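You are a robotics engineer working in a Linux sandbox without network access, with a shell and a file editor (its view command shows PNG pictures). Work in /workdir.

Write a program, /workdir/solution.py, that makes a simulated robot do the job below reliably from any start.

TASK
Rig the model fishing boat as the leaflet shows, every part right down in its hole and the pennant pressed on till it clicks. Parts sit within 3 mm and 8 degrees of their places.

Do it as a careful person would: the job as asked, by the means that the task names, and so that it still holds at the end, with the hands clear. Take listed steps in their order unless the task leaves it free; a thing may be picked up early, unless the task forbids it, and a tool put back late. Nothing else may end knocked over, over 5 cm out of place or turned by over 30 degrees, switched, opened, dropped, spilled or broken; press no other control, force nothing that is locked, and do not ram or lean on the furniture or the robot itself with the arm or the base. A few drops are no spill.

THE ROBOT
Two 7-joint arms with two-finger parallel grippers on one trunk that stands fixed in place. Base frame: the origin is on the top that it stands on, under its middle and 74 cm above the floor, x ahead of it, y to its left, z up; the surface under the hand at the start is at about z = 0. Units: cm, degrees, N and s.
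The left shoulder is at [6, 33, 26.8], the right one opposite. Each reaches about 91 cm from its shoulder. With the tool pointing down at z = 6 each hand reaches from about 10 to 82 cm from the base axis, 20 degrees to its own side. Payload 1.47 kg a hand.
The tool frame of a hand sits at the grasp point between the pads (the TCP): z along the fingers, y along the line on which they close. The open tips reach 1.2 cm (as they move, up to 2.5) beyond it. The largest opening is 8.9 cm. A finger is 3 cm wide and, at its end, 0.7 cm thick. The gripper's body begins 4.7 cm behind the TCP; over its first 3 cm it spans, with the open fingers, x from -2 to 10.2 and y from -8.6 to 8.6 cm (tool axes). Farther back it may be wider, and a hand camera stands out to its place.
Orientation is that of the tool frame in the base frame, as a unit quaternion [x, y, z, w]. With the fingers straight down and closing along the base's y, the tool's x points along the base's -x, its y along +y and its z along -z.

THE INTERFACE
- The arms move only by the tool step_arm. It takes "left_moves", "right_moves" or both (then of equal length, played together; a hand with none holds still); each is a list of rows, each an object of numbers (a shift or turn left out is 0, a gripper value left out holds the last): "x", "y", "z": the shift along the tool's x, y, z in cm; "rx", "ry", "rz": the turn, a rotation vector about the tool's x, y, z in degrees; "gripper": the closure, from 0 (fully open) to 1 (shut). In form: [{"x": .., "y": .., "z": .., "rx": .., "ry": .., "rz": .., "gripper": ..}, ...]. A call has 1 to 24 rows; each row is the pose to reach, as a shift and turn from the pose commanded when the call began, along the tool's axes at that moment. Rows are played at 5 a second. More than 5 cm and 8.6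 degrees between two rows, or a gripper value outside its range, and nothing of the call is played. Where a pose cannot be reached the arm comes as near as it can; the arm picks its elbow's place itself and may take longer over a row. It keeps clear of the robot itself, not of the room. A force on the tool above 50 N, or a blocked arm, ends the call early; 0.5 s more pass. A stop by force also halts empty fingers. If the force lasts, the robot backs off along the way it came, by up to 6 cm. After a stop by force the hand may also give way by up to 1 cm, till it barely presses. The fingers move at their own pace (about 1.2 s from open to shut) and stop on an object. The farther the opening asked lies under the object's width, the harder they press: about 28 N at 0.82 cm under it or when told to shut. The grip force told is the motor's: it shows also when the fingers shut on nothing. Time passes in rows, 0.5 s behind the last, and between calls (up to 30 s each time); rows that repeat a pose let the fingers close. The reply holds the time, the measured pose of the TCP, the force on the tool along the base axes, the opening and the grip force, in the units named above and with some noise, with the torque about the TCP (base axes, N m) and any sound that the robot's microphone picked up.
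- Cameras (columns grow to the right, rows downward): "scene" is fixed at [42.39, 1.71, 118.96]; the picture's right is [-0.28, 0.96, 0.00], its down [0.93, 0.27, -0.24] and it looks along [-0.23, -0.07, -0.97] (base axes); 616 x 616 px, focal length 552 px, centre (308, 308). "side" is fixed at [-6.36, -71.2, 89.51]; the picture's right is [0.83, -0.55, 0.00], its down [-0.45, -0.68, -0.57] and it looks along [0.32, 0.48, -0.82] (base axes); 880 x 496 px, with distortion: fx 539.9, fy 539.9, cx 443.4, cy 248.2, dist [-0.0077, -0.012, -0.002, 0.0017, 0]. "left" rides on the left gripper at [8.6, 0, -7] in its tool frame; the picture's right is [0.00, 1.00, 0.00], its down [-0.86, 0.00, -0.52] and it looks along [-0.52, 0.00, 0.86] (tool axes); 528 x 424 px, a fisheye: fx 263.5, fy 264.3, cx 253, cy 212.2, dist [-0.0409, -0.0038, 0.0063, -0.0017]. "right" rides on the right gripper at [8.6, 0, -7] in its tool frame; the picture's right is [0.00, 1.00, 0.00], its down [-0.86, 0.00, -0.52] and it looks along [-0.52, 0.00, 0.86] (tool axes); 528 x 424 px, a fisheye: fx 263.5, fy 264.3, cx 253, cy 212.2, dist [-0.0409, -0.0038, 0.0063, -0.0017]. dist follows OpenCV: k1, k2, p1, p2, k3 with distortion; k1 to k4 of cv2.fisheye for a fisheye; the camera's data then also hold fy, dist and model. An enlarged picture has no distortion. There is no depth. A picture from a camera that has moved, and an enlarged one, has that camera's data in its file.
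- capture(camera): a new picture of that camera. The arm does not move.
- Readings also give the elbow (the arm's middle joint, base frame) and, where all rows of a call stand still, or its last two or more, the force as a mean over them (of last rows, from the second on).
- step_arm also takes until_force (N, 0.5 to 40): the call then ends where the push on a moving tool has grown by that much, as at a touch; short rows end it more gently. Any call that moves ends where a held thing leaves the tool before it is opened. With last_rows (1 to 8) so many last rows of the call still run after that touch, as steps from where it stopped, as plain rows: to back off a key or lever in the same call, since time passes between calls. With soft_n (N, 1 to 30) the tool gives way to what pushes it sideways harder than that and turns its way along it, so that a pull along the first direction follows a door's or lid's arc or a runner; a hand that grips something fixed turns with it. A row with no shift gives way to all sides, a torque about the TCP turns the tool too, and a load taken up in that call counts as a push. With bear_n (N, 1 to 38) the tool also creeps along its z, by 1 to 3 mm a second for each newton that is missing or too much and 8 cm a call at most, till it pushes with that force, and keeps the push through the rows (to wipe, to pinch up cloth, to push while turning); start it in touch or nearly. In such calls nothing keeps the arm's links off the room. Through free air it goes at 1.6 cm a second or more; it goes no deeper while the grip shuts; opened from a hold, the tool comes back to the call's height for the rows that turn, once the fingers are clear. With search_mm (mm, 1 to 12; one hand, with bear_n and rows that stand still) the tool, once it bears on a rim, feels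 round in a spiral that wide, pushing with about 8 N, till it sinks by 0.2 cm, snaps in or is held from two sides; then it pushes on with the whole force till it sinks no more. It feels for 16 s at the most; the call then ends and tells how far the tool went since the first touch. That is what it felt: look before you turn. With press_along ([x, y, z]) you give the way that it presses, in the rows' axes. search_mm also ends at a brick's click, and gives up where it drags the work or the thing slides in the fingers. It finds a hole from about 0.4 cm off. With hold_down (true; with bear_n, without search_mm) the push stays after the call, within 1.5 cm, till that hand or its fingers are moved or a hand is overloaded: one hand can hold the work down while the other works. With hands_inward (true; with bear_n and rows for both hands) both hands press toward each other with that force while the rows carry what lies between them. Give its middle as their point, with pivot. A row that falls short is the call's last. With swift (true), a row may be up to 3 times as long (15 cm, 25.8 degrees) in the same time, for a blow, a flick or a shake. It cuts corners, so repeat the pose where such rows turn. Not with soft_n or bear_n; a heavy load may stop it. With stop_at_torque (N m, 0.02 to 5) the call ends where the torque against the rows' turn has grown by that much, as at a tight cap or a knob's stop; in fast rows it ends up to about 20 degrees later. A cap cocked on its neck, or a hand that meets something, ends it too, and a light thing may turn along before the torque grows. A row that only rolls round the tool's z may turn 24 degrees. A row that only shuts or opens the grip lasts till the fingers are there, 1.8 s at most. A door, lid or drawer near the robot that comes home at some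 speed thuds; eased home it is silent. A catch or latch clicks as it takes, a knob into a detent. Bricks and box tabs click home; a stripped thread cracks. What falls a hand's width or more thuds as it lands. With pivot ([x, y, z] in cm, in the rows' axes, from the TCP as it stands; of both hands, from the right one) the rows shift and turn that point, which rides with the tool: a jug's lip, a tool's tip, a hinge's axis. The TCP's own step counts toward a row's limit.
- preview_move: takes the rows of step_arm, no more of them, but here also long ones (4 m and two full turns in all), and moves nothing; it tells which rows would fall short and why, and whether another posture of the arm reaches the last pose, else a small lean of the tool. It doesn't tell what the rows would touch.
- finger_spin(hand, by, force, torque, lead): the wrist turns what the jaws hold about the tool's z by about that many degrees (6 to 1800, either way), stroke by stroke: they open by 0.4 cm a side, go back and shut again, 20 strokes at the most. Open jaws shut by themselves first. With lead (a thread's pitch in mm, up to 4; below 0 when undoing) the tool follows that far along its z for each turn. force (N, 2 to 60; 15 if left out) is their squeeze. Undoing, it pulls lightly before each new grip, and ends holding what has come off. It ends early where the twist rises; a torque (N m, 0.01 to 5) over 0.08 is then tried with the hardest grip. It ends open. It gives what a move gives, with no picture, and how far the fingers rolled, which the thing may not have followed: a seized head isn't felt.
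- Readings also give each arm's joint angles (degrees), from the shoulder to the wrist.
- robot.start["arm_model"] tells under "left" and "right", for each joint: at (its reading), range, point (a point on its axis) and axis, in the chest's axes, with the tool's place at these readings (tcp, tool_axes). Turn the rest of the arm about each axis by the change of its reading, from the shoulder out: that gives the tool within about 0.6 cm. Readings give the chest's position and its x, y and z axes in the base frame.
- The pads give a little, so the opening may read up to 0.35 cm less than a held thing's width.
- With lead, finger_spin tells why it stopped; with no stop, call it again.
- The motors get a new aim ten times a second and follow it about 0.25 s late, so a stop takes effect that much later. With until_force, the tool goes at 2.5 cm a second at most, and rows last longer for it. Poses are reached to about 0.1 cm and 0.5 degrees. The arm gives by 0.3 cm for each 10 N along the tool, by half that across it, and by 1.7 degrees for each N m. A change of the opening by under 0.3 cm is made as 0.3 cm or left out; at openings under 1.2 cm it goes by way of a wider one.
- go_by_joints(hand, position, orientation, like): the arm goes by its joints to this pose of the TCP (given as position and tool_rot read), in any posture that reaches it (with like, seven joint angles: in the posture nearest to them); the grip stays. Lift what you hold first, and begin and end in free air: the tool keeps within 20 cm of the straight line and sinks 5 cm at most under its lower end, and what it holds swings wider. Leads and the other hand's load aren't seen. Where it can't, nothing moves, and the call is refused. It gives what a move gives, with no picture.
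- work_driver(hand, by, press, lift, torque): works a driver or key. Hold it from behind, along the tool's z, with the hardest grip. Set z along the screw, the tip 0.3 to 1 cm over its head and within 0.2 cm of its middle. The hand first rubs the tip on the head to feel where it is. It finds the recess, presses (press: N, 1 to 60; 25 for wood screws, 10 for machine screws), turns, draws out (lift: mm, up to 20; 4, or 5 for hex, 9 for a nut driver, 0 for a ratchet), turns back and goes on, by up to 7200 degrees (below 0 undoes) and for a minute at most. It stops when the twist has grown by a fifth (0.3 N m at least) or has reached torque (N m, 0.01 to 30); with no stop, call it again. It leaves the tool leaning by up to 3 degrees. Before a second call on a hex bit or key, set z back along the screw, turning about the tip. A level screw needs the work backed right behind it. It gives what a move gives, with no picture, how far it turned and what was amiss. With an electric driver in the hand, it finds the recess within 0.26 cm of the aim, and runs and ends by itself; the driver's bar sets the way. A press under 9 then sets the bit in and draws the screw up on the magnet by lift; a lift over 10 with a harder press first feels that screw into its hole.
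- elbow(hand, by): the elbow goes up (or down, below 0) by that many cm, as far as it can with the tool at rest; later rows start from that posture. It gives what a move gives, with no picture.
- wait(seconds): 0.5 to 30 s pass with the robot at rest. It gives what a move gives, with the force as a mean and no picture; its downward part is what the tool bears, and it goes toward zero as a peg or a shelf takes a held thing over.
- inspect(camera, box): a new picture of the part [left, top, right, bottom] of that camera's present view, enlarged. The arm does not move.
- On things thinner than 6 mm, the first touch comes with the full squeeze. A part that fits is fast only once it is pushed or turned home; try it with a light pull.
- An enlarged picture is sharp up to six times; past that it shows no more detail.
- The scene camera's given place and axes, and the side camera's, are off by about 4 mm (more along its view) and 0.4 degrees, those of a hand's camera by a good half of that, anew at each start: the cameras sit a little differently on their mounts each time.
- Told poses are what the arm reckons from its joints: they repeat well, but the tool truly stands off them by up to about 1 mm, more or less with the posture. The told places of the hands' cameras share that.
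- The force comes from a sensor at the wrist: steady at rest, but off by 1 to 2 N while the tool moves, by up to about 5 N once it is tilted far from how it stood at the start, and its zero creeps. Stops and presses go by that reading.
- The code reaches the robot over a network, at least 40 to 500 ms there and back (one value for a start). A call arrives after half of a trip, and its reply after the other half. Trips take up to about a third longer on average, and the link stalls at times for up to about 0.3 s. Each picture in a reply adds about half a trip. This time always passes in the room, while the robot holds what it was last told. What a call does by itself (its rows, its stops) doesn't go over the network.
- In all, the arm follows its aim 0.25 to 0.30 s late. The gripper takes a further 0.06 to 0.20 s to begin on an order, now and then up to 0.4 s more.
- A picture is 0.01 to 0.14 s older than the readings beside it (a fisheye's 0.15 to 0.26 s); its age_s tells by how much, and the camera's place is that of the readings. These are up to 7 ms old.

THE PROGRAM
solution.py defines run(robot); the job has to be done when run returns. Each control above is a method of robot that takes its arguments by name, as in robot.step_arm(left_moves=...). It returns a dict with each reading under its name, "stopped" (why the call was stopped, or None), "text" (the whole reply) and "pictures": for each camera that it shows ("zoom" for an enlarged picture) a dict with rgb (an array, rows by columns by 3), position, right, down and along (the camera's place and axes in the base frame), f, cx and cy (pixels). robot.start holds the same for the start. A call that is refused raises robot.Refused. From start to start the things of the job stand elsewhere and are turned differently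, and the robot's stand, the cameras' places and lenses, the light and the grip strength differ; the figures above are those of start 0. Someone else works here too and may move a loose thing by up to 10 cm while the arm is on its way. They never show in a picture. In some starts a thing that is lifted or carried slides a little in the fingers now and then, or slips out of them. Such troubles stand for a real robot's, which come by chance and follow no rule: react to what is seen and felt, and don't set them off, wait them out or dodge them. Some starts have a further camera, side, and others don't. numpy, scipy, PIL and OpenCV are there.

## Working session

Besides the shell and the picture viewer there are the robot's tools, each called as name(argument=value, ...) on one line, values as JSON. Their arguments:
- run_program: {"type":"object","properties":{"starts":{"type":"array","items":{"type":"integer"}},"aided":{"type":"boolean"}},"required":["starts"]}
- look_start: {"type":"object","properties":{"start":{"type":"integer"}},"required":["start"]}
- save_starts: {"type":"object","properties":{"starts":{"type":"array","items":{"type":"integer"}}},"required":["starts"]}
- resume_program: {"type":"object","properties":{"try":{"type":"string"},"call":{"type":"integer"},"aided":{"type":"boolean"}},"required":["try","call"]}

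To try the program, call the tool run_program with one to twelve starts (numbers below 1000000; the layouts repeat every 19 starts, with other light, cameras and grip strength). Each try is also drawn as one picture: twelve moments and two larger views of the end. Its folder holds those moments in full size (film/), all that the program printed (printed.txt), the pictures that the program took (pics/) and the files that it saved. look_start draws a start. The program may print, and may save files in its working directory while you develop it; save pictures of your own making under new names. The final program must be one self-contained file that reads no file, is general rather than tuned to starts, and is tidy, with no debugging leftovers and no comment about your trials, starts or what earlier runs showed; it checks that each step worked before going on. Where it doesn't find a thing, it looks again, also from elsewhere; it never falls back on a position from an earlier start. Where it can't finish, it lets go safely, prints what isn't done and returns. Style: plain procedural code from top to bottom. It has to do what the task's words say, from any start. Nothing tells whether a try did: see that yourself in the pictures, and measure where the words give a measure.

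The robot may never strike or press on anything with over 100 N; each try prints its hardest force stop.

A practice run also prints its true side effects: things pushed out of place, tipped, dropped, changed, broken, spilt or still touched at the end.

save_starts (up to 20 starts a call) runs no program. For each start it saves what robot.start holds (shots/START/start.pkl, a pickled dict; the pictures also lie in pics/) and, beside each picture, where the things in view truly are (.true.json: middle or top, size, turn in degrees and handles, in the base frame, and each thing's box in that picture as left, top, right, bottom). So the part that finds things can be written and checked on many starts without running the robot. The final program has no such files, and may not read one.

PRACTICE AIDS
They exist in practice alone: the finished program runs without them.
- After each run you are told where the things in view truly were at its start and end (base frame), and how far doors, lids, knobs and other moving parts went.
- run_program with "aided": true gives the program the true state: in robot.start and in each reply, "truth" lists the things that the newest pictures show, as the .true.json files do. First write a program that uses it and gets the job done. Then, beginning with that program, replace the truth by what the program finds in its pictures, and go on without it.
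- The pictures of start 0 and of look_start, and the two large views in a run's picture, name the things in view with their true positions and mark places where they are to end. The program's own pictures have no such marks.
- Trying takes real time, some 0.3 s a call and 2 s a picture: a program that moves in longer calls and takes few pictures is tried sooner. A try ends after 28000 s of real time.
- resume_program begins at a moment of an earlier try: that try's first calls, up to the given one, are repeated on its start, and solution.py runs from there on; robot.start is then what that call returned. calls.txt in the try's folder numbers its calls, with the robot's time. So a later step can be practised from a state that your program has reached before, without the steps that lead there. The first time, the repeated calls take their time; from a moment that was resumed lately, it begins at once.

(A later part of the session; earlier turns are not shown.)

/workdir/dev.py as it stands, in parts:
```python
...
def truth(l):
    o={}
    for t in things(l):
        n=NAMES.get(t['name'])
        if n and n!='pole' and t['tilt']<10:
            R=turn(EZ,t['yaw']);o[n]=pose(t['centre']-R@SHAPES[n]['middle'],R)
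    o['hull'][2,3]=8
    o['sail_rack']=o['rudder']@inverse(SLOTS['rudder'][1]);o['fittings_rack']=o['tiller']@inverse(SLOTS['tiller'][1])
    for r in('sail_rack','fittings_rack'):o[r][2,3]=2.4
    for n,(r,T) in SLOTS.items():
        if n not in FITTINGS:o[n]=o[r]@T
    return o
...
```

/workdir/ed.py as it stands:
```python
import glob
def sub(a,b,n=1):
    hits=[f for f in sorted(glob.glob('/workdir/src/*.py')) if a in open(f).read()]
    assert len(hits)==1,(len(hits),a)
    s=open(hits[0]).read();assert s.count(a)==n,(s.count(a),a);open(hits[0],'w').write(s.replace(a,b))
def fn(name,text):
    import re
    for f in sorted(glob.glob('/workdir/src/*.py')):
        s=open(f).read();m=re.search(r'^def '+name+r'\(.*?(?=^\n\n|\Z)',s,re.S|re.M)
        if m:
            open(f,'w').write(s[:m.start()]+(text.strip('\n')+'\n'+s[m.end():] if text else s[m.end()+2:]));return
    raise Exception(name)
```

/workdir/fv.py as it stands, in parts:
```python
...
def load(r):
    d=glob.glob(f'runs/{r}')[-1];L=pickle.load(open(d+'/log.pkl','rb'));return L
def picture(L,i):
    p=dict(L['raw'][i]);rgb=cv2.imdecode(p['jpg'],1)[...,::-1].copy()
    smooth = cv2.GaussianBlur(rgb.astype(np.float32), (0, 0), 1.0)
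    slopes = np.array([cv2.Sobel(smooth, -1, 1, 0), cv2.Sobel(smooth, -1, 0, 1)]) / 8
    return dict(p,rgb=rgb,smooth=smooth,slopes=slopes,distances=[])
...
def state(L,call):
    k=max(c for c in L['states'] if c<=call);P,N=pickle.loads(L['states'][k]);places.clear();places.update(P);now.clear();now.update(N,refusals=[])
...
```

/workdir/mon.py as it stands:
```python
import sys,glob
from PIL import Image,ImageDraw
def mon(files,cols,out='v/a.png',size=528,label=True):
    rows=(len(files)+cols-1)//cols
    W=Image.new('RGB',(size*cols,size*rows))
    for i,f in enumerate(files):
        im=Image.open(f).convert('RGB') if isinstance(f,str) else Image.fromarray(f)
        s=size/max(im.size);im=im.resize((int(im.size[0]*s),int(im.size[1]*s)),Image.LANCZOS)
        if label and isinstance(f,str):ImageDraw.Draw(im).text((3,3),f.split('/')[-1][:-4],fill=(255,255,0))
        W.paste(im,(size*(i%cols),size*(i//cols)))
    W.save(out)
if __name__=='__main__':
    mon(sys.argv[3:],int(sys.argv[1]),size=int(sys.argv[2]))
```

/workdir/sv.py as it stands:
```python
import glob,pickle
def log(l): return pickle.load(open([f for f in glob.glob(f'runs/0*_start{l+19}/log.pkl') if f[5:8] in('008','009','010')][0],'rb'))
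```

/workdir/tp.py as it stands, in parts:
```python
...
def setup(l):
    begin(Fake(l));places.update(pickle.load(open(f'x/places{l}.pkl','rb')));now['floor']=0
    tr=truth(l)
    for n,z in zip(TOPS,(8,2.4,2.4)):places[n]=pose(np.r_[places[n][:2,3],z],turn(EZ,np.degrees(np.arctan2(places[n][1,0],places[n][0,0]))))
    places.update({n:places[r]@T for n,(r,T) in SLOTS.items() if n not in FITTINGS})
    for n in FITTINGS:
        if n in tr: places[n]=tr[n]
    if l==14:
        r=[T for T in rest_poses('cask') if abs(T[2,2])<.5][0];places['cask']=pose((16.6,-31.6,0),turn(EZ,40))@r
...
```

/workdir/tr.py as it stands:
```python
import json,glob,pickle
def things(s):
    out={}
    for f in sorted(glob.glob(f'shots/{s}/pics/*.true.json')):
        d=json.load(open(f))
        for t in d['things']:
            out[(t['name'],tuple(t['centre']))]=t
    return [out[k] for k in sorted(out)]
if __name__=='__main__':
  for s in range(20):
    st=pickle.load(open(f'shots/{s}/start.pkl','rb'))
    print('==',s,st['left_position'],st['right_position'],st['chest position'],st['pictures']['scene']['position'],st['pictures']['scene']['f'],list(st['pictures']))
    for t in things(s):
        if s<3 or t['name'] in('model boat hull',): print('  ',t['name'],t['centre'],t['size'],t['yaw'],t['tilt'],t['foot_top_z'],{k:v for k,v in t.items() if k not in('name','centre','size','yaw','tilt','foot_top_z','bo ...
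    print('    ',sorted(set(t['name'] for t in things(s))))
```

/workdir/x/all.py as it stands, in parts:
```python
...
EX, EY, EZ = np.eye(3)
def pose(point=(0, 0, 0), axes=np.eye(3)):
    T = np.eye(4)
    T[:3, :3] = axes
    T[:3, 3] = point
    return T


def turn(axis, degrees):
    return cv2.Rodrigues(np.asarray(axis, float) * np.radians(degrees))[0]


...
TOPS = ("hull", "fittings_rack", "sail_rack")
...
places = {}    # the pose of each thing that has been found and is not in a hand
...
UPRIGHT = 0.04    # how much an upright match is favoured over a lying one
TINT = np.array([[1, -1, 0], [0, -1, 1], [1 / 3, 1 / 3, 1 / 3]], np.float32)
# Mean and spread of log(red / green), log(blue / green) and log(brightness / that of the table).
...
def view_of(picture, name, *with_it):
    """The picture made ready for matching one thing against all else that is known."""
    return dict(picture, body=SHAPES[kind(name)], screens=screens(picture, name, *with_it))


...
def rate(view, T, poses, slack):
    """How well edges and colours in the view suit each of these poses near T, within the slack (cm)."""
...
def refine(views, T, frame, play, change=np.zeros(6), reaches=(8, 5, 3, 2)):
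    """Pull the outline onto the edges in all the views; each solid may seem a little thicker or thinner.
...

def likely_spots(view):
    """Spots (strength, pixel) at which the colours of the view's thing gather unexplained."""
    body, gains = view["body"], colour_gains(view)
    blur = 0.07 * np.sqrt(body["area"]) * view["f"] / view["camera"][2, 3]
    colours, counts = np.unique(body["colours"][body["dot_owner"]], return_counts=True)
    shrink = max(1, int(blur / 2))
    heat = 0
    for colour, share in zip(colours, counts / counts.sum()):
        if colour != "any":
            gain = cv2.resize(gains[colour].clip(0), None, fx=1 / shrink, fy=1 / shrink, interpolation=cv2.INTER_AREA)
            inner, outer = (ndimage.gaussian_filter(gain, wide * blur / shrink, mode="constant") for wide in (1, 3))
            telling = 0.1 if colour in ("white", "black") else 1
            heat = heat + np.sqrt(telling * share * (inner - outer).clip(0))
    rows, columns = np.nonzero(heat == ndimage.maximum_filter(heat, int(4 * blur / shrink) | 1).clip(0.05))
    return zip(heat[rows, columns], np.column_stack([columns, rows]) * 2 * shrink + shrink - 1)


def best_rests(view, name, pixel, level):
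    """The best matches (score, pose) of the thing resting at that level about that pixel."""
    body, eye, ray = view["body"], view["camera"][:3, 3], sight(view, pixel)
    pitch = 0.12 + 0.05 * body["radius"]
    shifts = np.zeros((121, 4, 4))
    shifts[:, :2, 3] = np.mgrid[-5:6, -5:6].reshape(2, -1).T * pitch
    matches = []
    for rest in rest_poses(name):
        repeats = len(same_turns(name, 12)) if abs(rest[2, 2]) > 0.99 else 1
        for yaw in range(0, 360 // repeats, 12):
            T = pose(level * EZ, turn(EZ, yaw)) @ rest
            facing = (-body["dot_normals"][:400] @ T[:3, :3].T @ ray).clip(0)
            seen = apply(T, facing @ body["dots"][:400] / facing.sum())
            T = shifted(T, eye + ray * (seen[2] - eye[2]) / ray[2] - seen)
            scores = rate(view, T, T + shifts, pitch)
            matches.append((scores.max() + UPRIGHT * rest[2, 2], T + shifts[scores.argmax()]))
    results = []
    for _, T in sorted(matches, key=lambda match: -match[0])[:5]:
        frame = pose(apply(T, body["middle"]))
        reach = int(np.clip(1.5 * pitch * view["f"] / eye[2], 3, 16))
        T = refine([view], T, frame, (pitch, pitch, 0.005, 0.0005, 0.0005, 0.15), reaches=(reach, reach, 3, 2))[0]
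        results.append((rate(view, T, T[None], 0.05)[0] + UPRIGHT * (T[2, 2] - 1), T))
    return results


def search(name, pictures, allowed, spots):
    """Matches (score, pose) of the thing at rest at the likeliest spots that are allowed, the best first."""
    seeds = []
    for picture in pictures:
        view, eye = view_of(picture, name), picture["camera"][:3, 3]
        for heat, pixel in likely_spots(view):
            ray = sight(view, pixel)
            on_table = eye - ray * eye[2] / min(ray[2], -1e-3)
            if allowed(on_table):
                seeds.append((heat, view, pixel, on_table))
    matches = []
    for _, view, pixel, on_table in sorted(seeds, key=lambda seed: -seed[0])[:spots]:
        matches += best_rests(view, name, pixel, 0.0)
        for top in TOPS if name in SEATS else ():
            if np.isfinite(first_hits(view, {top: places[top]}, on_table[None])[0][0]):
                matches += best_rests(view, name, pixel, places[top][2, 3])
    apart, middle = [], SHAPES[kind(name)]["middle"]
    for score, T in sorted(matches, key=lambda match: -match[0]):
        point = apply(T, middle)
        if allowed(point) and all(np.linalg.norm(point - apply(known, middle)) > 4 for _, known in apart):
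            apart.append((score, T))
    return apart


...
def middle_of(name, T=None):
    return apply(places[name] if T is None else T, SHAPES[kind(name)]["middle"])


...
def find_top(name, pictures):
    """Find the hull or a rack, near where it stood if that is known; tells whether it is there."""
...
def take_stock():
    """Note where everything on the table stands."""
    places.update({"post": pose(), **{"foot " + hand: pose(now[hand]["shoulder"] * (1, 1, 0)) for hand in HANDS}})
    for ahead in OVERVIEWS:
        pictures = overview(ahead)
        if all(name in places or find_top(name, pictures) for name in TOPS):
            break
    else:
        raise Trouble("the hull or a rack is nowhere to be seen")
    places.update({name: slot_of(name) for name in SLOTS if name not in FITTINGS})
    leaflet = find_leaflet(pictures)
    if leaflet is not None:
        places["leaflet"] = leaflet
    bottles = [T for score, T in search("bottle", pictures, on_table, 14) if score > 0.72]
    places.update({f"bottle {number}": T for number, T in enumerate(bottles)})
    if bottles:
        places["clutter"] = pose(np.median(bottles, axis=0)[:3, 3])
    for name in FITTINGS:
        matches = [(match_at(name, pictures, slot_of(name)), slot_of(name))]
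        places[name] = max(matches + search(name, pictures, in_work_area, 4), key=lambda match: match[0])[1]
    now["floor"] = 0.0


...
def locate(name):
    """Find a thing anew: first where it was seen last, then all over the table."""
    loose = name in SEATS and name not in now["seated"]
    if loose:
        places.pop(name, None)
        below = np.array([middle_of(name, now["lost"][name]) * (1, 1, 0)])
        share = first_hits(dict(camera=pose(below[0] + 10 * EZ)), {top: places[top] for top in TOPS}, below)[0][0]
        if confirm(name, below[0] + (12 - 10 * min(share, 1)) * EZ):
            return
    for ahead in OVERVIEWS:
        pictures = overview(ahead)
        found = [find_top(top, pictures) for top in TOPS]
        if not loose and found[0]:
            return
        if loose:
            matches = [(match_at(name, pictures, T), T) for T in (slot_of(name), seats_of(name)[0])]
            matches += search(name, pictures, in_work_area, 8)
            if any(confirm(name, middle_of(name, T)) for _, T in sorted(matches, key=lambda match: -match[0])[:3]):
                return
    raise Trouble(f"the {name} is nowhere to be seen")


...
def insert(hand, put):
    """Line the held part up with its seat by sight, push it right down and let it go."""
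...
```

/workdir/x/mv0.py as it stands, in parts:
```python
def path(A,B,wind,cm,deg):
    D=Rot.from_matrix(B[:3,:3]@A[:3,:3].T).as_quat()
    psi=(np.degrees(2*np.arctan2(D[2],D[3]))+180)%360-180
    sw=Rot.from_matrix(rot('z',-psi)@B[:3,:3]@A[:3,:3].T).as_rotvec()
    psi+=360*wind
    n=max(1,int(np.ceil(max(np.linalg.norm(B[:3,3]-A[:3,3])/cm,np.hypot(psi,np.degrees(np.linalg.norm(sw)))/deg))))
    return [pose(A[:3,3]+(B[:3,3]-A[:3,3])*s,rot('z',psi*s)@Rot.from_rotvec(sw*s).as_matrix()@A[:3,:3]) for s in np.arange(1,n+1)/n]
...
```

View /workdir/v/a.png

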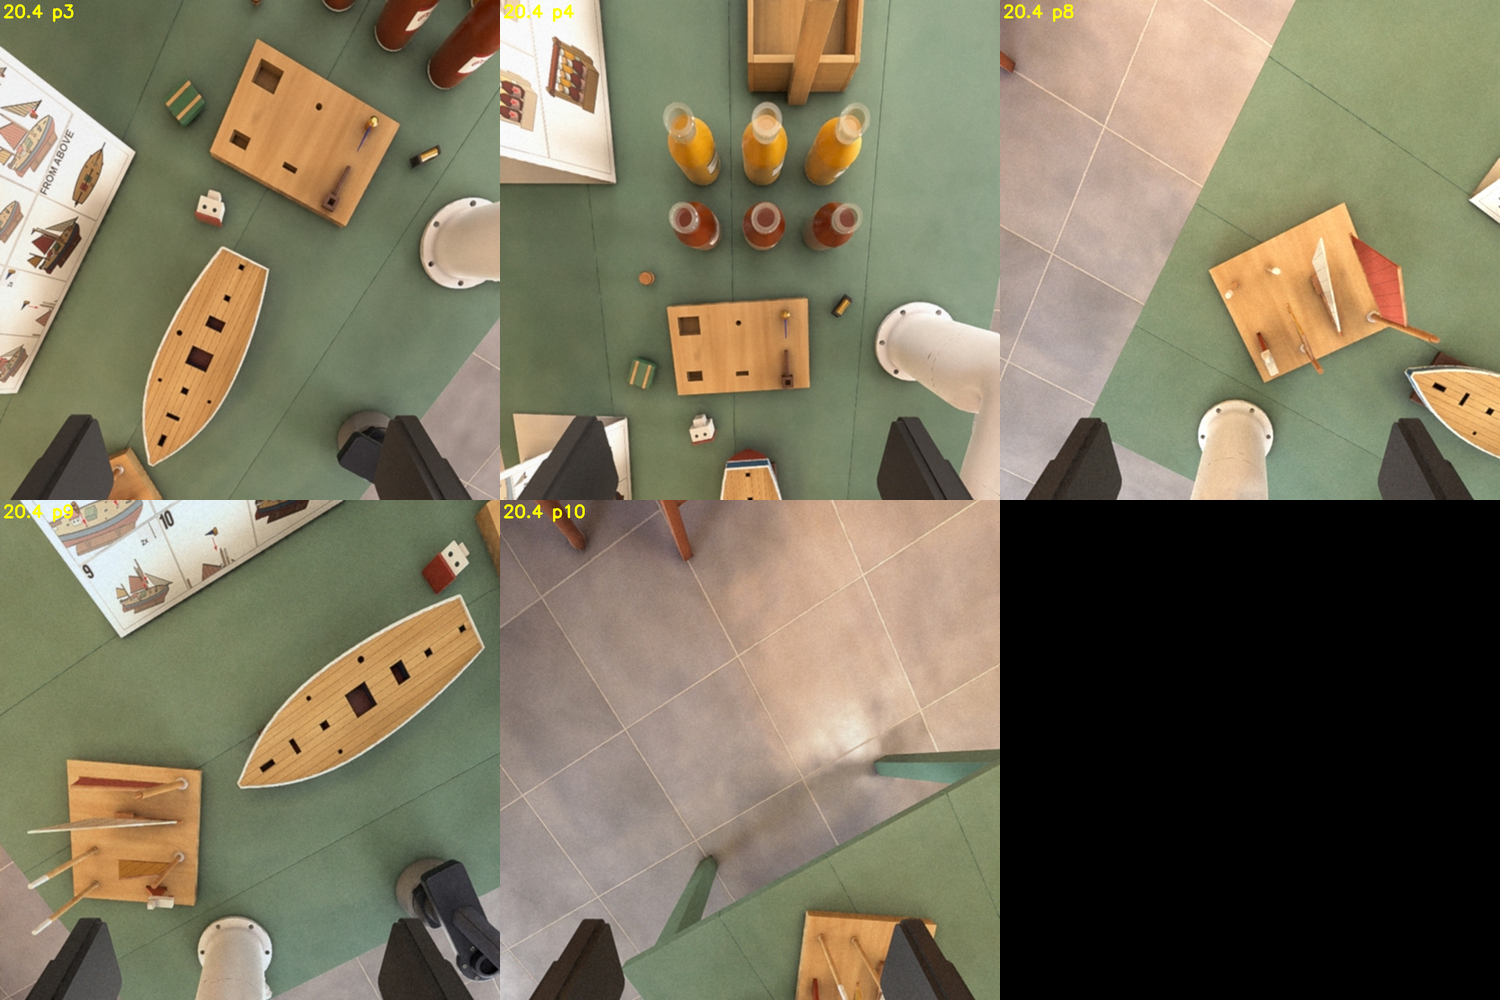

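```bash
cd /workdir && python3 -c "
from tr import things
for l in range(19):
    T=things(l)
    h=[t for t in T if t['name']=='model boat hull'][0]
    for t in T:
        if 'leaflet' in t['name']: print(l,t['centre'],t['size'],t['yaw'],t['tilt'],'hull',h['centre'],h['yaw'])
print(sorted(set(t['name'] for l in range(19) for t in things(l))))
"
```

```text
1 [63.6, 22.2, 13.3] [42.0, 19.3, 26.5] -91.0 0 hull [29.8, 26.9, 4.0] 16.0
2 [63.1, -11.7, 13.3] [42.0, 19.3, 26.5] -90.0 0 hull [23.7, -11.1, 4.0] 117.0
3 [58.9, 3.9, 13.3] [42.0, 19.3, 26.5] -95.0 0 hull [16.4, 2.5, 4.0] -74.0
4 [63.5, 0.9, 13.3] [42.0, 19.3, 26.5] -92.0 0 hull [31.3, 1.4, 4.0] 95.0
5 [62.6, 7.6, 13.3] [42.0, 19.3, 26.5] -94.0 0 hull [30.7, 4.2, 4.0] 121.0
7 [59.4, 14.8, 13.3] [42.0, 19.3, 26.5] -75.0 0 hull [23.9, 11.1, 4.0] -147.0
8 [61.2, 21.9, 13.3] [42.0, 19.3, 26.5] -92.0 0 hull [18.3, 13.9, 4.0] 2.0
9 [58.4, 15.1, 13.3] [42.0, 19.3, 26.5] -91.0 0 hull [26.6, 10.7, 4.0] 111.0
12 [58.0, 2.3, 13.3] [42.0, 19.3, 26.5] -87.0 0 hull [28.4, 10.3, 4.0] -87.0
14 [60.7, 8.8, 13.3] [42.0, 19.3, 26.5] -94.0 0 hull [34.6, 12.4, 4.0] 97.0
15 [59.9, 20.7, 13.3] [42.0, 19.3, 26.5] -89.0 0 hull [22.9, 19.7, 4.0] -97.0
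17 [62.4, 14.9, 13.3] [42.0, 19.3, 26.5] -89.0 0 hull [18.2, 13.6, 4.0] 172.0
18 [52.1, 2.3, 13.3] [42.0, 19.3, 26.5] -92.0 0 hull [27.7, 8.8, 4.0] -81.0
['blue pennant', 'brown gift bottle', 'deckhouse', 'fishing pole', 'fittings rack', 'hatch cover', 'leaflet', 'little cask', 'model boat hull', 'red mainsail', 'rudder', 'sail rack', 'tiller', 'white jib', 'windlass', 'yellow gift bottle', 'yellow mizzen sail']
```

```bash
cd /workdir && cat > x/lf.py <<'EOF'
import sys; sys.path.insert(0,'/workdir')
from fv import *
def find_leaflet(pictures):
    views = [view_of(picture, "leaflet") for picture in pictures]
    shifts = np.zeros((121, 4, 4))
    shifts[:, :2, 3] = np.mgrid[-5:6, -5:6].reshape(2, -1).T
    matches = []
    for x, y, yaw in np.mgrid[42:54:11, -11:12:11, -24:25:4].reshape(3, -1).T:
        T = pose((x, places["hull"][1, 3] + y, 0), turn(EZ, yaw))
        scores = sum(rate(view, T, T + shifts, 0.6) for view in views)
        matches.append((scores.max(), T + shifts[scores.argmax()]))
    matches.sort(key=lambda m:-m[0])
    res=[refine(views, T, T, (1, 1, 0.01, 0.001, 0.001, 0.05), reaches=(10, 6, 4, 3))+(s,) for s,T in matches[:4]]
    return res
for r in sys.argv[1:]:
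  for d in sorted(glob.glob('runs/'+r)):
    try:L=load(d[5:])
    except Exception as e: print(d,e);continue
    l=int(d.split('start')[1])%19
    ks=sorted(L['states'])
    state(L,ks[1] if len(ks)>1 else 0)
    if 'hull' not in places: print(d,'no hull');continue
    places.pop('leaflet',None)
    ids=[i for i,p in enumerate(L['raw'][:12]) if p['f']<700]
    P=[picture(L,i) for i in ids];t0=time.time()
    res=find_leaflet(P)
    tr=[(t['centre'][:2],t['yaw']+90) for t in things(l) if 'leaflet' in t['name']]
    print(d,ids,tr,f'{time.time()-t0:.1f}s')
    for T,s,sc in res: print('    ',middle_of('leaflet',T)[:2],round(np.degrees(np.arctan2(T[1,0],T[0,0])),1),round(s,2),round(sc,2))
EOF
python3 x/lf.py '020*' '012*' 2>&1 | tail -60
```

```text
runs/020_start1 [3, 4, 8, 9, 10, 11] [([63.6, 22.2], -1.0)] 3.0s
     [63.42 22.07] -0.9 0.97 3.72
     [63.42 22.07] -0.9 0.97 3.68
     [65.74 20.45] -9.3 0.38 3.28
     [64.93 21.41] -5.3 0.48 3.26
runs/020_start4 [3, 4, 8, 9, 10] [([63.5, 0.9], -2.0)] 2.9s
     [63.66  0.76] -2.3 0.88 3.37
     [63.66  0.76] -2.3 0.89 3.06
     [64.86  1.  ] 2.1 0.41 2.68
     [63.93  0.69] -3.5 0.63 2.44
runs/020_start7 [3, 4, 8, 9, 10] [([59.4, 14.8], 15.0)] 2.8s
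     [59.59 14.9 ] 14.4 0.83 3.15
     [59.6  14.91] 14.5 0.84 3.02
     [60.03 15.16] 15.8 0.7 2.91
     [60.46 15.78] 20.5 0.45 2.7
runs/012_start0 [3, 4, 8, 9, 10] [] 2.9s
     [60.56 -8.93] 4.3 0.77 2.45
     [60.19 -8.78] 5.5 0.99 2.34
     [61.2  -7.22] 11.1 0.44 2.15
     [60.57 -8.93] 4.3 0.76 2.13
runs/012_start1 [3, 4, 8, 9, 10, 11] [([63.6, 22.2], -1.0)] 3.4s
     [63.42 22.08] -0.9 0.94 3.5
     [63.83 21.85] -2.3 0.83 3.39
     [65.28 21.17] -6.4 0.41 3.08
     [66.35 19.91] -11.4 0.41 2.83
runs/012_start12 [3, 4, 8, 9, 10] [([58.0, 2.3], 3.0)] 2.8s
     [58.01  2.4 ] 2.3 0.89 2.46
     [57.69  2.32] 1.4 0.7 2.28
     [58.9   2.66] 4.9 0.55 2.18
     [58.06  2.44] 2.5 0.98 2.14
runs/012_start15 [3, 4, 8, 9, 10] [([59.9, 20.7], 1.0)] 3.0s
     [59.76 20.6 ] 0.6 0.96 3.13
     [60.29 21.25] 3.0 0.5 3.06
     [61.28 21.1 ] 6.4 0.34 2.71
     [64.64 23.29] 15.0 0.29 2.38
runs/012_start3 [3, 4, 8, 9, 10] [([58.9, 3.9], -5.0)] 3.1s
     [58.91  3.81] -4.9 0.99 2.35
     [60.24  4.11] -0.6 0.44 2.26
     [61.41  4.39] 3.3 0.34 2.13
     [63.26  4.69] 7.6 0.33 2.02
runs/012_start4 [3, 4, 8, 9, 10] [([63.5, 0.9], -2.0)] 3.1s
     [63.59  0.75] -2.6 0.95 2.89
     [63.59  0.75] -2.6 0.95 2.81
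     [64.97  1.07] 3.1 0.41 2.6
     [63.95  0.67] -3.9 0.7 2.21
runs/012_start7 [3, 4, 8, 9, 10] [([59.4, 14.8], 15.0)] 2.9s
     [59.45 14.72] 13.7 0.84 3.07
     [59.82 15.01] 15.1 0.81 2.92
     [60.49 15.43] 17.3 0.6 2.89
     [61.37 16.37] 23.6 0.34 2.56
runs/012_start9 [3, 4, 8, 9, 10] [([58.4, 15.1], -1.0)] 2.5s
     [58.38 15.94] -1.0 0.68 2.87
     [59.64 17.41] 6.4 0.43 2.67
     [59.34 17.02] 4.7 0.48 2.64
     [58.42 15.02] -1.0 0.96 2.51
```

```bash
cd /workdir && python3 - <<'EOF'
from dev import *
for l in range(19):
    P=pickle.load(open(f'x/places{l}.pkl','rb'));T=P.get('leaflet')
    print(l,None if T is None else (T[:2,3],round(np.degrees(np.arctan2(T[1,0],T[0,0])))),P['hull'][:2,3],P['fittings_rack'][:2,3],P['sail_rack'][:2,3],P['clutter'][:2,3] if 'clutter' in P else None)
from ed import *
fn('find_leaflet','''
def find_leaflet(pictures):
    """Find the large white board that stands somewhere behind the hull; tells whether it is there."""
    views = [view_of(picture, "leaflet") for picture in pictures]
    matches = []
    for x, y, yaw in np.mgrid[42:54:11, -11:12:11, -24:25:4].reshape(3, -1).T:
        T = pose((x, places["hull"][1, 3] + y, 0), turn(EZ, yaw))
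        scores = sum(rate(view, T, T + GRID, 0.6) for view in views)
        matches.append((scores.max(), T + GRID[scores.argmax()]))
    results = [refine(views, T, T, (1, 1, 0.01, 0.001, 0.001, 0.05), reaches=(12, 10, 8, 6, 4, 3))
               for _, T in best_first(matches)[:5]]
    T, support = max(results, key=lambda result: result[1])
    if support > 0.75:
        places["leaflet"] = T
    return support > 0.75
''')
sub('''    shifts = np.zeros((121, 4, 4))
    shifts[:, :2, 3] = np.mgrid[-5:6, -5:6].reshape(2, -1).T * pitch
    matches = []
''','''    shifts, matches = GRID * pitch, []
''')
sub('''def likely_spots(view):''','''def best_first(matches):
    return sorted(matches, key=lambda match: -match[0])


def likely_spots(view):''')
sub('''TINT = np''','''GRID = np.array([pose((x, y, 0)) - pose() for x in range(-5, 6) for y in range(-5, 6)])    # level shifts of a pose
TINT = np''')
sub('for _, T in sorted(matches, key=lambda match: -match[0])[:5]:','for _, T in best_first(matches)[:5]:')
sub('in sorted(seeds, key=lambda seed: -seed[0])[:spots]:','in best_first(seeds)[:spots]:')
sub('for score, T in sorted(matches, key=lambda match: -match[0]):','for score, T in best_first(matches):')
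sub('in sorted(matches, key=lambda match: -match[0])[:3]):','in best_first(matches)[:3]):')
sub('''        if all(name in places or find_top(name, pictures) for name in TOPS):''','''        if all(name in places or find_top(name, pictures) for name in TOPS) and find_leaflet(pictures):''')
sub('"the hull or a rack is nowhere to be seen"','"the hull, a rack or the leaflet is nowhere to be seen"')
sub('''    leaflet = find_leaflet(pictures)
    if leaflet is not None:
        places["leaflet"] = leaflet
''','')
EOF
```

```text
0 (array([50.64, -9.79]), 6) [22.26 -0.03] [ 26.47 -32.2 ] [34.66 33.82] [ 30.48 -54.54]
1 (array([54.  , 22.21]), -1) [29.67 26.8 ] [37.7  -0.75] [24.33 57.75] [ 30.66 -28.99]
2 (array([ 53.42, -11.69]), 0) [ 23.73 -11.  ] [ 31.24 -50.23] [27.27 22.99] [ 30.65 -64.23]
3 (array([49.37,  4.68]), -5) [16.49  2.23] [ 33.65 -33.97] [38.64 37.14] [ 30.58 -49.49]
4 (array([53.65,  0.97]), -2) [31.32  1.02] [ 33.45 -32.51] [30.77 35.57] [ 30.31 -49.64]
5 (array([53.12,  8.24]), -4) [30.85  4.21] [ 34.42 -23.03] [29.39 43.71] [ 30.65 -39.52]
6 (array([46.02, 50.26]), -1) [22.8  53.75] [23.66 14.82] [20.44 78.84] [30.54  0.01]
7 (array([49.83, 12.54]), 15) [23.75 10.95] [ 30.6  -25.73] [26.7  46.05] [ 30.55 -39.45]
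8 (array([51.39, 22.02]), -2) [18.4  13.64] [ 35.44 -15.44] [33.3  49.11] [ 30.54 -28.7 ]
9 (array([48.77, 15.26]), -1) [26.57 10.74] [ 32.54 -23.41] [36.44 41.62] [ 30.64 -39.51]
10 (array([53.62, 32.12]), 0) [18.51 19.08] [40.  -4.4] [27.18 62.46] [ 30.51 -18.99]
11 (array([54.28, 18.96]), -1) [35.29  3.79] [ 33.79 -23.29] [28.44 44.47] [ 30.42 -39.4 ]
12 (array([48.18,  1.71]), 3) [28.24 10.11] [ 33.   -19.22] [40.47 47.09] [ 30.58 -39.07]
13 (array([54.03, 30.66]), 2) [22.74 21.11] [35.3  -5.45] [23.85 57.04] [ 30.55 -19.17]
14 (array([50.95,  9.41]), -4) [34.52 12.53] [ 30.46 -25.06] [25.5  47.82] [ 30.55 -39.58]
15 (array([50.17, 20.59]), 1) [22.96 19.65] [ 20.63 -14.44] [38.28 58.23] [ 30.48 -29.2 ]
16 (array([51.68,  3.28]), 9) [30.48  5.43] [ 31.47 -23.59] [35.07 42.87] [ 30.58 -39.48]
17 (array([52.73, 14.78]), 1) [18.27 13.75] [37.57 -6.97] [36.68 45.33] [ 30.5  -29.11]
18 (array([42.42,  2.62]), -2) [27.69  8.79] [ 26.8  -28.64] [33.32 43.07] [ 25.51 -44.53]
```

```bash
cd /workdir && cat bm.py x/exp5.py x/res.py x/c1.py sm.py; cat runs/022_start1/printed.txt | grep -v '^$' | tail -30
```

```text
# benchmark of insertions: residual of (hold, seat) estimates at the seated tool pose
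from fv import *
import re
cv2.setNumThreads(1)
def episodes(runs):
  for r in runs:
   for d in sorted(glob.glob(f'runs/{r}')):
    L=pickle.load(open(d+'/log.pkl','rb'));F=L['fits'];k=0;last=None
    for l in open(d+'/printed.txt'):
        m=re.match(r'  fit(\d+)',l)
        if m:k=int(m[1])
        if l.startswith('  OFF'):last=k
        if l.startswith('  SEAT') and 'True' in l and last:
            h=max(j for j in range(last) if abs(F[j]['play'][0]-.08)<1e-9)
            yield dict(L=L,name=F[h]['name'],tag=f'{int(d[5:8])}.{d[14:]}/{h},{last}',h=h,s=last,tool=L['raw'][F[last+1]['views'][0][0]]['tool']);last=None
def biased(V,b):return [dict(v,camera=v['camera']@pose((0,0,-b))) for v in V]
def resid(e,b=0,hp=(.08,.06,.05,.01,.015,.03),sz=.03,last=True):
    L=e['L'];Fh,Fs=L['fits'][e['h']],L['fits'][e['s']]
    if 'V' not in e:e['V']=views(L,e['h']),views(L,e['s'])
    Vh,Vs=biased(e['V'][0],b),biased(e['V'][1],b)
    T,s=fit(Vh,Fh['T'],Fh['frame'],hp);hold=inverse(Vh[-1]['tool'])@T
    pl=np.array(Fs['play']);pl[2]=sz;H,s2=fit(Vs,Fs['T'],Fs['frame'],pl)
    if last:H=refine(Vs[-1:],H,Fs['frame'],(.06,.06,.01,.001,.001,.002))[0]
    on,seat=SEATS[e['name']];seat=H@(SEATS['rudder'][1]@pose(axes=turn(EY,-2.4)) if on=='rudder' else np.eye(4))@seat
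    d=(e['tool']@hold-seat)[:3,3];way=unit((Vs[-1]['camera']-seat)[:3,3]*(1,1,0))
    return np.array([d@way,d@np.cross(EZ,way),d[2],H[2,3]-8,(T-Fh['T'])[:3,3]@Vh[-1]['camera'][:3,2],s,s2])
if __name__=='__main__':
    E=list(episodes(sys.argv[1].split(',')))
    for o in sys.argv[2:]:
        R=np.array([resid(e,**eval(f'dict({o.strip("!")})')) for e in E])
        if '!' in o:
            for e,r in zip(E,R):print(e['tag'],e['name'],r)
        print(o,'mean',R.mean(0),'sd',R.std(0).round(3)[:5].tolist())
go = travel
def _run(robot):
    global PARKED
    restore(robot, "020_start1", 341)
    t = apply(now["left"]["tool"], (0, 0, -9))
    H = places["hull"]; PARKED = now["left"]["posture"]
    for d in ((0,-30,4),):
        look_from([t + H[:3,:3] @ np.array(d)], t, ["right"])
        p = snap("right", t, 36)
        im = cv2.resize(p["rgb"], None, fx=2, fy=2)
        for b in fine_hand(now["left"]["width"]):
            c = apply(now["left"]["tool"], b[:3]); r = b[3] * p["f"] / np.linalg.norm(c - p["camera"][:3, 3])
            if b[3] > 1.5 and b[1] >= 0: cv2.circle(im, tuple(np.int32(project(p, c) * 2).tolist()), int(2 * r), (0, 255, 255), 1)
        cv2.imwrite("side.png", im[..., ::-1])
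def restore(robot, run, call):
    L = pickle.load(open(f"/workdir/runs/{run}/log.pkl", "rb"))
    P, N = pickle.loads(L["states"][max(c for c in L["states"] if c <= call)])
    places.update(P); now.update(N, robot=robot)
    robot.start = dict(pickle.load(open(f"/workdir/shots/{run.split('start')[1]}/start.pkl", "rb")), **{k: v for k, v in robot.start.items() if k != "pictures"})
    note_readings(robot.start); DBG["calls"] = call
import sys;sys.path.insert(0,'.')
from fv import *
def calviews(L,i0):
    V=[]
    for i in range(i0,i0+3):
        p=picture(L,i);solids=[(c,apply(inverse(p["tool"])@T,P)) for n,T in p["gripper"].items() for c,P in SHAPES[kind(n)]["solids"]]
        V.append(dict(p,camera=CAMERA,body=shape(*solids),screens={}))
    return V
if __name__=='__main__':
 ims=[]
 for d in sorted(glob.glob('runs/012*'))+sorted(glob.glob('runs/020*')):
  if not os.path.exists(d+'/log.pkl'):continue
  L=load(d[5:]);o=[]
  for i0 in (0,5):
    V=calviews(L,i0)
    R=[refine(V,np.eye(4),CAMERA,(.25,.25,.5,.004,.004,.004),np.r_[0,0,z,0,0,0],(60,40,25,15,8,5,3)) for z in (-1.5,0,1.5)]
    T,s=max(R,key=lambda r:r[1]);o+=[V[0].get('hand'),(inverse(CAMERA)@inverse(T)@CAMERA)[:3,3],round(s,2),[round(2*float((inverse(v['tool'])@v['gripper']['finger 1'])[1,3]),2) for v in V[:2]]]
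    if d.endswith('020_start4'):ims+=[over(v,T) for v in V]
  print(d[5:],*o)
 mon(ims,3,size=520)
# sm.py RUN.START [from-regex [max lines [width]]] [-v]: compact summary of printed.txt
import sys,re,glob
V='-v' in sys.argv;A=[a for a in sys.argv[1:] if a!='-v']
f=A[0] if '/' in A[0] else glob.glob('runs/%s_*t%s/printed.txt'%(A[0].split('.')[0].zfill(3),A[0].split('.')[1]))[0]
N=lambda s:[float(x) for x in re.findall(r'-?\d+\.?\d*',s)]
g=lambda v,d=2:','.join((f'%.{d}f'%x).replace('0.','.',1) if abs(x)<1 else f'%.{d}f'%x for x in v)
out=[''];last=None;call=0
for l in open(f):
    l=l.rstrip();t=l.split()
    if not t:continue
    if t[0].startswith('fit'):
        key=(t[1],l[l.index('p['):l.index(']')]);s=float(l.split('sup ')[1][:4])
        if key!=last and (V or s<.7):out[-1]+=f' {t[0][3:]}:{t[1][:3]}{g([s])}'
        last=key
    elif t[0][0]=='#':
        call=t[0]
        if 'left the' in l or 'short' in l or 'heard' in l or ('stopped' in l and 'FORCE' not in l):out[-1]+=f' {call}!'+('slip' if 'left the' in l else 'short' if 'short' in l else l[l.index('heard'):][:20] if 'heard' in l else 'stop')
    elif t[0]=='OFF':n=N(l);out[-1]+=f' <{g(n[3:6])}>'
    elif t[0]=='SEAT':n=N(l[l.index('['):]);out[-1]+=f" SEAT{'' if 'True' in l else '-NO'} {g(n[:3])} r{g(n[3:],0)}"
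    elif t[0]=='PLAN':out[-1]+=' ['+re.sub(r' tcp.*','',l[re.search(' (left|right)',l).start()+1:])+(' to '+g(N(l.split('to')[-1]),0) if N(l.split('to')[-1])[2]<7 else '')+']'
    elif t[0]=='CLOSER':
        n=N(l[l.index(' p',12+len(t[1])):])
        if V or n[1]>.8:out[-1]+=f' C(p{n[0]:.0f} {n[1]} {g(n[2:5],1)} up{n[7]:.1f})'
    elif t[0]=='search':
        if V:out.append(l)
    elif t[0]=='>':
        if t[1]=='install':out.append(f'{call} '+' '.join(t[2:]))
        elif t[1] in('set_down','press_home'):out[-1]+=' '+t[1]
    elif t[0]=='REFUSED':out[-1]+=' REFUSED'
    else:out.append(f' {call} '+l.replace('Trouble: the','!'))
if len(A)>1:out=out[next(i for i,l in enumerate(out) if re.search(A[1],l)):]
for l in out[:int(A[2]) if len(A)>2 else 45]:
    if l:print(l[:int(A[3]) if len(A)>3 else 330])
  #342 t687 go_b r [59.79, -35.7, 39.61] F[-0.2, -0.5, 2.0] w4.87   
  #343 t689 go_b r [47.66, 11.1, 33.05] F[0.2, -0.9, 4.2] w4.87   
END 18s 
```

```bash
cd /workdir && grep -h REFUSED runs/0*/printed.txt | sed 's/[0-9.-]\+/N/g' | sort | uniq -c | sort -rn | cut -c1-330; grep -n -B6 -A3 REFUSED runs/020_start7/printed.txt | cut -c1-200 | head -40
```

```text
    110   REFUSED go_by_joints it found no way there; nothing moved
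      1 REFUSED left [ N N  N  ] it found no way there; nothing moved
696-  fit255 jib p[198] sup 0.90 d [ 0.23  0.02 -0.27] r [1.  3.2 0.1]
697-  #500 t1096 step r [25.51, -14.39, 3.31] F[-0.8, -0.4, 0.2] w4.8 {'until_force': 6}  
698-  fit256 jib p[198, 199] sup 0.88 d [ 0.22  0.03 -0.3 ] r [1.  3.  0.2]
699-  #502 t1100 step r [25.5, -14.43, 3.31] F[-0.6, -1.0, 1.6] w2.8   
700-  #503 t1103 step r [25.52, -14.42, 9.26] F[-0.5, -0.1, -0.7] w2.8 {'until_force': 20}  
701-> set_down right [1372s]
702:  REFUSED go_by_joints it found no way there; nothing moved
703:  REFUSED go_by_joints it found no way there; nothing moved
704:  REFUSED go_by_joints it found no way there; nothing moved
705:  REFUSED go_by_joints it found no way there; nothing moved
706:  REFUSED go_by_joints it found no way there; nothing moved
707:  REFUSED go_by_joints it found no way there; nothing moved
708-Trouble: the right arm finds no way.
709-> set_down right [1400s]
710:  REFUSED go_by_joints it found no way there; nothing moved
711:  REFUSED go_by_joints it found no way there; nothing moved
712:  REFUSED go_by_joints it found no way there; nothing moved
713:  REFUSED go_by_joints it found no way there; nothing moved
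714:  REFUSED go_by_joints it found no way there; nothing moved
715:  REFUSED go_by_joints it found no way there; nothing moved
716-Trouble: the right arm finds no way.
717-> set_down right [1443s]
718:  REFUSED go_by_joints it found no way there; nothing moved
719:  REFUSED go_by_joints it found no way there; nothing moved
720:  REFUSED go_by_joints it found no way there; nothing moved
721:  REFUSED go_by_joints it found no way there; nothing moved
722:  REFUSED go_by_joints it found no way there; nothing moved
723:  REFUSED go_by_joints it found no way there; nothing moved
724-Trouble: the right arm finds no way.
725-> set_down right [1485s]
726-  #522 t1172 go_b r [48.92, -6.97, 24.2] F[-0.1, -0.1, 0.1] w2.8   
727:  REFUSED go_by_joints it found no way there; nothing moved
728-  #524 t1176 go_b r [58.41, -2.29, 36.6] F[-0.8, -0.2, -1.5] w2.8   
729:  REFUSED go_by_joints it found no way there; nothing moved
730:  REFUSED go_by_joints it found no way there; nothing moved
731:  REFUSED go_by_joints it found no way there; nothing moved
732:  REFUSED go_by_joints it found no way there; nothing moved
733:  REFUSED go_by_joints it found no way there; nothing moved
734-Trouble: the right arm finds no way.
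735-> set_down right [1506s]
```

```bash
cd /workdir && for f in runs/01[1-9]*/printed.txt runs/02*/printed.txt; do awk -v f=$f '/^> (install|take|insert|set_down|locate|confirm)/{ctx=$2" "$3} /^  #/{ if(n){print f, ctx0, n, "|", last, "->", $3,$4,$5,$6,$7; n=0}; last=$1" "$3" "$4" "$5" "$6" "$7" "$11} /REFUSED/{if(!n)ctx0=ctx; n++}' $f; done | sed 's/runs.//; s/.printed.txt//' | head -50
```

```text
013_start4 take windlass 1 | #169 go_b r [45.89, -18.5, 41.18] M[-0.1, -> go_b r [36.16, -31.0, 17.19]
020_start7 set_down right 18 | #503 step r [25.52, -14.42, 9.26] w2.8 -> go_b r [48.92, -6.97, 24.2]
020_start7 set_down right 1 | #522 go_b r [48.92, -6.97, 24.2] w2.8 -> go_b r [58.41, -2.29, 36.6]
020_start7 set_down right 6 | #524 go_b r [58.41, -2.29, 36.6] w2.8 -> go_b r [37.77, 19.1, 32.13]
```

```bash
cd /workdir && grep -c REFUSED runs/0*/printed.txt | grep -v ':0'; for f in $(grep -l REFUSED runs/01[1-9]*/printed.txt runs/020_start[14]/printed.txt); do echo $f; grep -m1 -B5 REFUSED $f | cut -c1-170; done; sed -n 735,760p runs/020_start7/printed.txt | cut -c1-150; sed -n '503,506p;522,532p' runs/020_start7/calls.txt | cut -c1-300
```

```text
runs/007_start15/printed.txt:1
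runs/013_start4/printed.txt:1
runs/019_start4/printed.txt:84
runs/020_start7/printed.txt:25
runs/013_start4/printed.txt
  search windlass [52] [(0.87, [18.4, -38.9, 1.6], 1.0), (0.37, [24.2, -49.7, 1.6], 0.6)]
  PLAN windlass right 2.1 lean 0 0 w 3.1 tcp [-0.    0.    3.16] x [-1.  0. -0.] to [30.79  9.29  7.75]
> take windlass [482s]
  #168 t389 step r [24.89, -33.43, 24.58] F[-0.2, -0.1, -0.2] M[-0.02, -0.01, -0.01] w4.93   
  #169 t393 go_b r [45.89, -18.5, 41.18] F[-0.5, -0.5, 1.4] M[-0.1, 0.13, -0.03] w4.93   
  REFUSED go_by_joints it found no way there; nothing moved
runs/019_start4/printed.txt
  fit207 windlass p[79, 80] sup 0.73 d [-0.01  0.02 -0.01] r [ 1.   0.4 -0.1]
  #263 t546 step r [18.39, -38.91, 3.95] F[-0.7, -0.1, 2.7] w3.38   
  #264 t551 step r [18.3, -38.93, 12.92] F[-0.5, 0.1, 0.1] w3.35 {'until_force': 20}  
> insert right [656s]
  #265 t552 go_b r [34.81, -35.7, 20.72] F[-0.1, 0.4, 0.3] w3.35   
  REFUSED go_by_joints it found no way there; nothing moved
> set_down right [1506s]
  REFUSED go_by_joints it found no way there; nothing moved
  #531 t1185 go_b r [37.77, 19.1, 32.13] F[-1.0, -0.2, -0.8] w2.8   
  #532 t1188 go_b r [51.34, 2.21, 17.63] F[-0.6, -0.2, -0.9] w2.8   
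  #533 t1190 go_b r [43.49, -5.57, 9.65] F[-0.1, -0.1, -0.5] w2.8   
  fit257 jib p[200, 201] sup 0.85 d [ 0.02  0.05 -0.03] r [0.1 3.  1. ]
  fit258 jib p[200, 201] sup 0.84 d [-0.04  0.01  0.03] r [0.4 0.6 0.2]
  #536 t1196 step r [43.56, -5.76, 4.65] F[-0.9, 0.0, -0.6] w2.8 {'until_force': 6}  
  #537 t1199 step r [43.49, -5.76, 3.69] F[-0.8, -0.4, -0.2] w2.8 {'until_force': 3} stopped in row 12 (right hand): FORCE 
  #538 t1202 step r [43.48, -5.76, 3.69] F[-0.9, -0.5, -0.1] w3.68   
  #539 t1204 step r [44.7, -7.1, 7.83] F[-0.4, -0.3, -0.6] w3.68 {'until_force': 20}  
> locate jib [1532s]
> confirm jib [1532s]
  #540 t1208 go_b r [47.8, -7.52, 32.52] F[-0.5, -0.4, -0.6] w3.68   
  search jib [202] [(1.25, [38.0, -2.1, 0.3], -0.1), (0.52, [42.3, -1.0, 0.3], -0.1), (0.21, [31.9, 16.6, 8.3], -0.1)]
  fit259 jib p[203] sup 0.90 d [-0.06 -0.   -0.16] r [-0.4  0.5  0.1]
  CLOSER jib True p203 1.24 [43.28 -5.56  0.84] [-0.06  1.   -0.08]
  fit260 jib p[204] sup 0.90 d [-0.06 -0.   -0.15] r [-0.3  0.5  0.1]
  CLOSER jib True p204 1.24 [43.28 -5.56  0.84] [-0.06  1.   -0.08]
  PLAN jib right 16.8 lean 5 5 w 3 tcp [0.   2.74 1.2 ] x [-0. -0.  1.] to [43.36 -5.43  0.84]
> take jib [1557s]
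  #544 t1228 step r [47.8, -7.51, 32.47] F[-0.7, -0.4, -0.5] w4.8   
  #545 t1230 go_b r [41.64, -4.72, 7.93] F[-0.5, -0.4, -0.4] w4.8   
  fit261 jib p[205] sup 0.84 d [ 0.08 -0.15 -0.13] r [-1.  -0.6 -0.3]
  #547 t1235 step r [42.26, -4.78, 3.37] F[-0.9, -0.5, -0.2] w4.8 {'until_force': 6}  
  fit262 jib p[205, 206] sup 0.81 d [ 0.08 -0.18 -0.14] r [-0.5 -0.6 -0.2]
503 1103.3 s step_arm
504 1171.8 s go_by_joints
505 1175.5 s go_by_joints
506 1185.4 s go_by_joints
522 1234.8 s step_arm
523 1235.5 s inspect
524 1238.7 s step_arm
525 1242.3 s step_arm
526 1243.4 s go_by_joints
527 1244.1 s inspect
528 1245.0 s inspect
529 1249.5 s go_by_joints
530 1250.1 s inspect
531 1251.0 s inspect
532 1254.9 s step_arm
```

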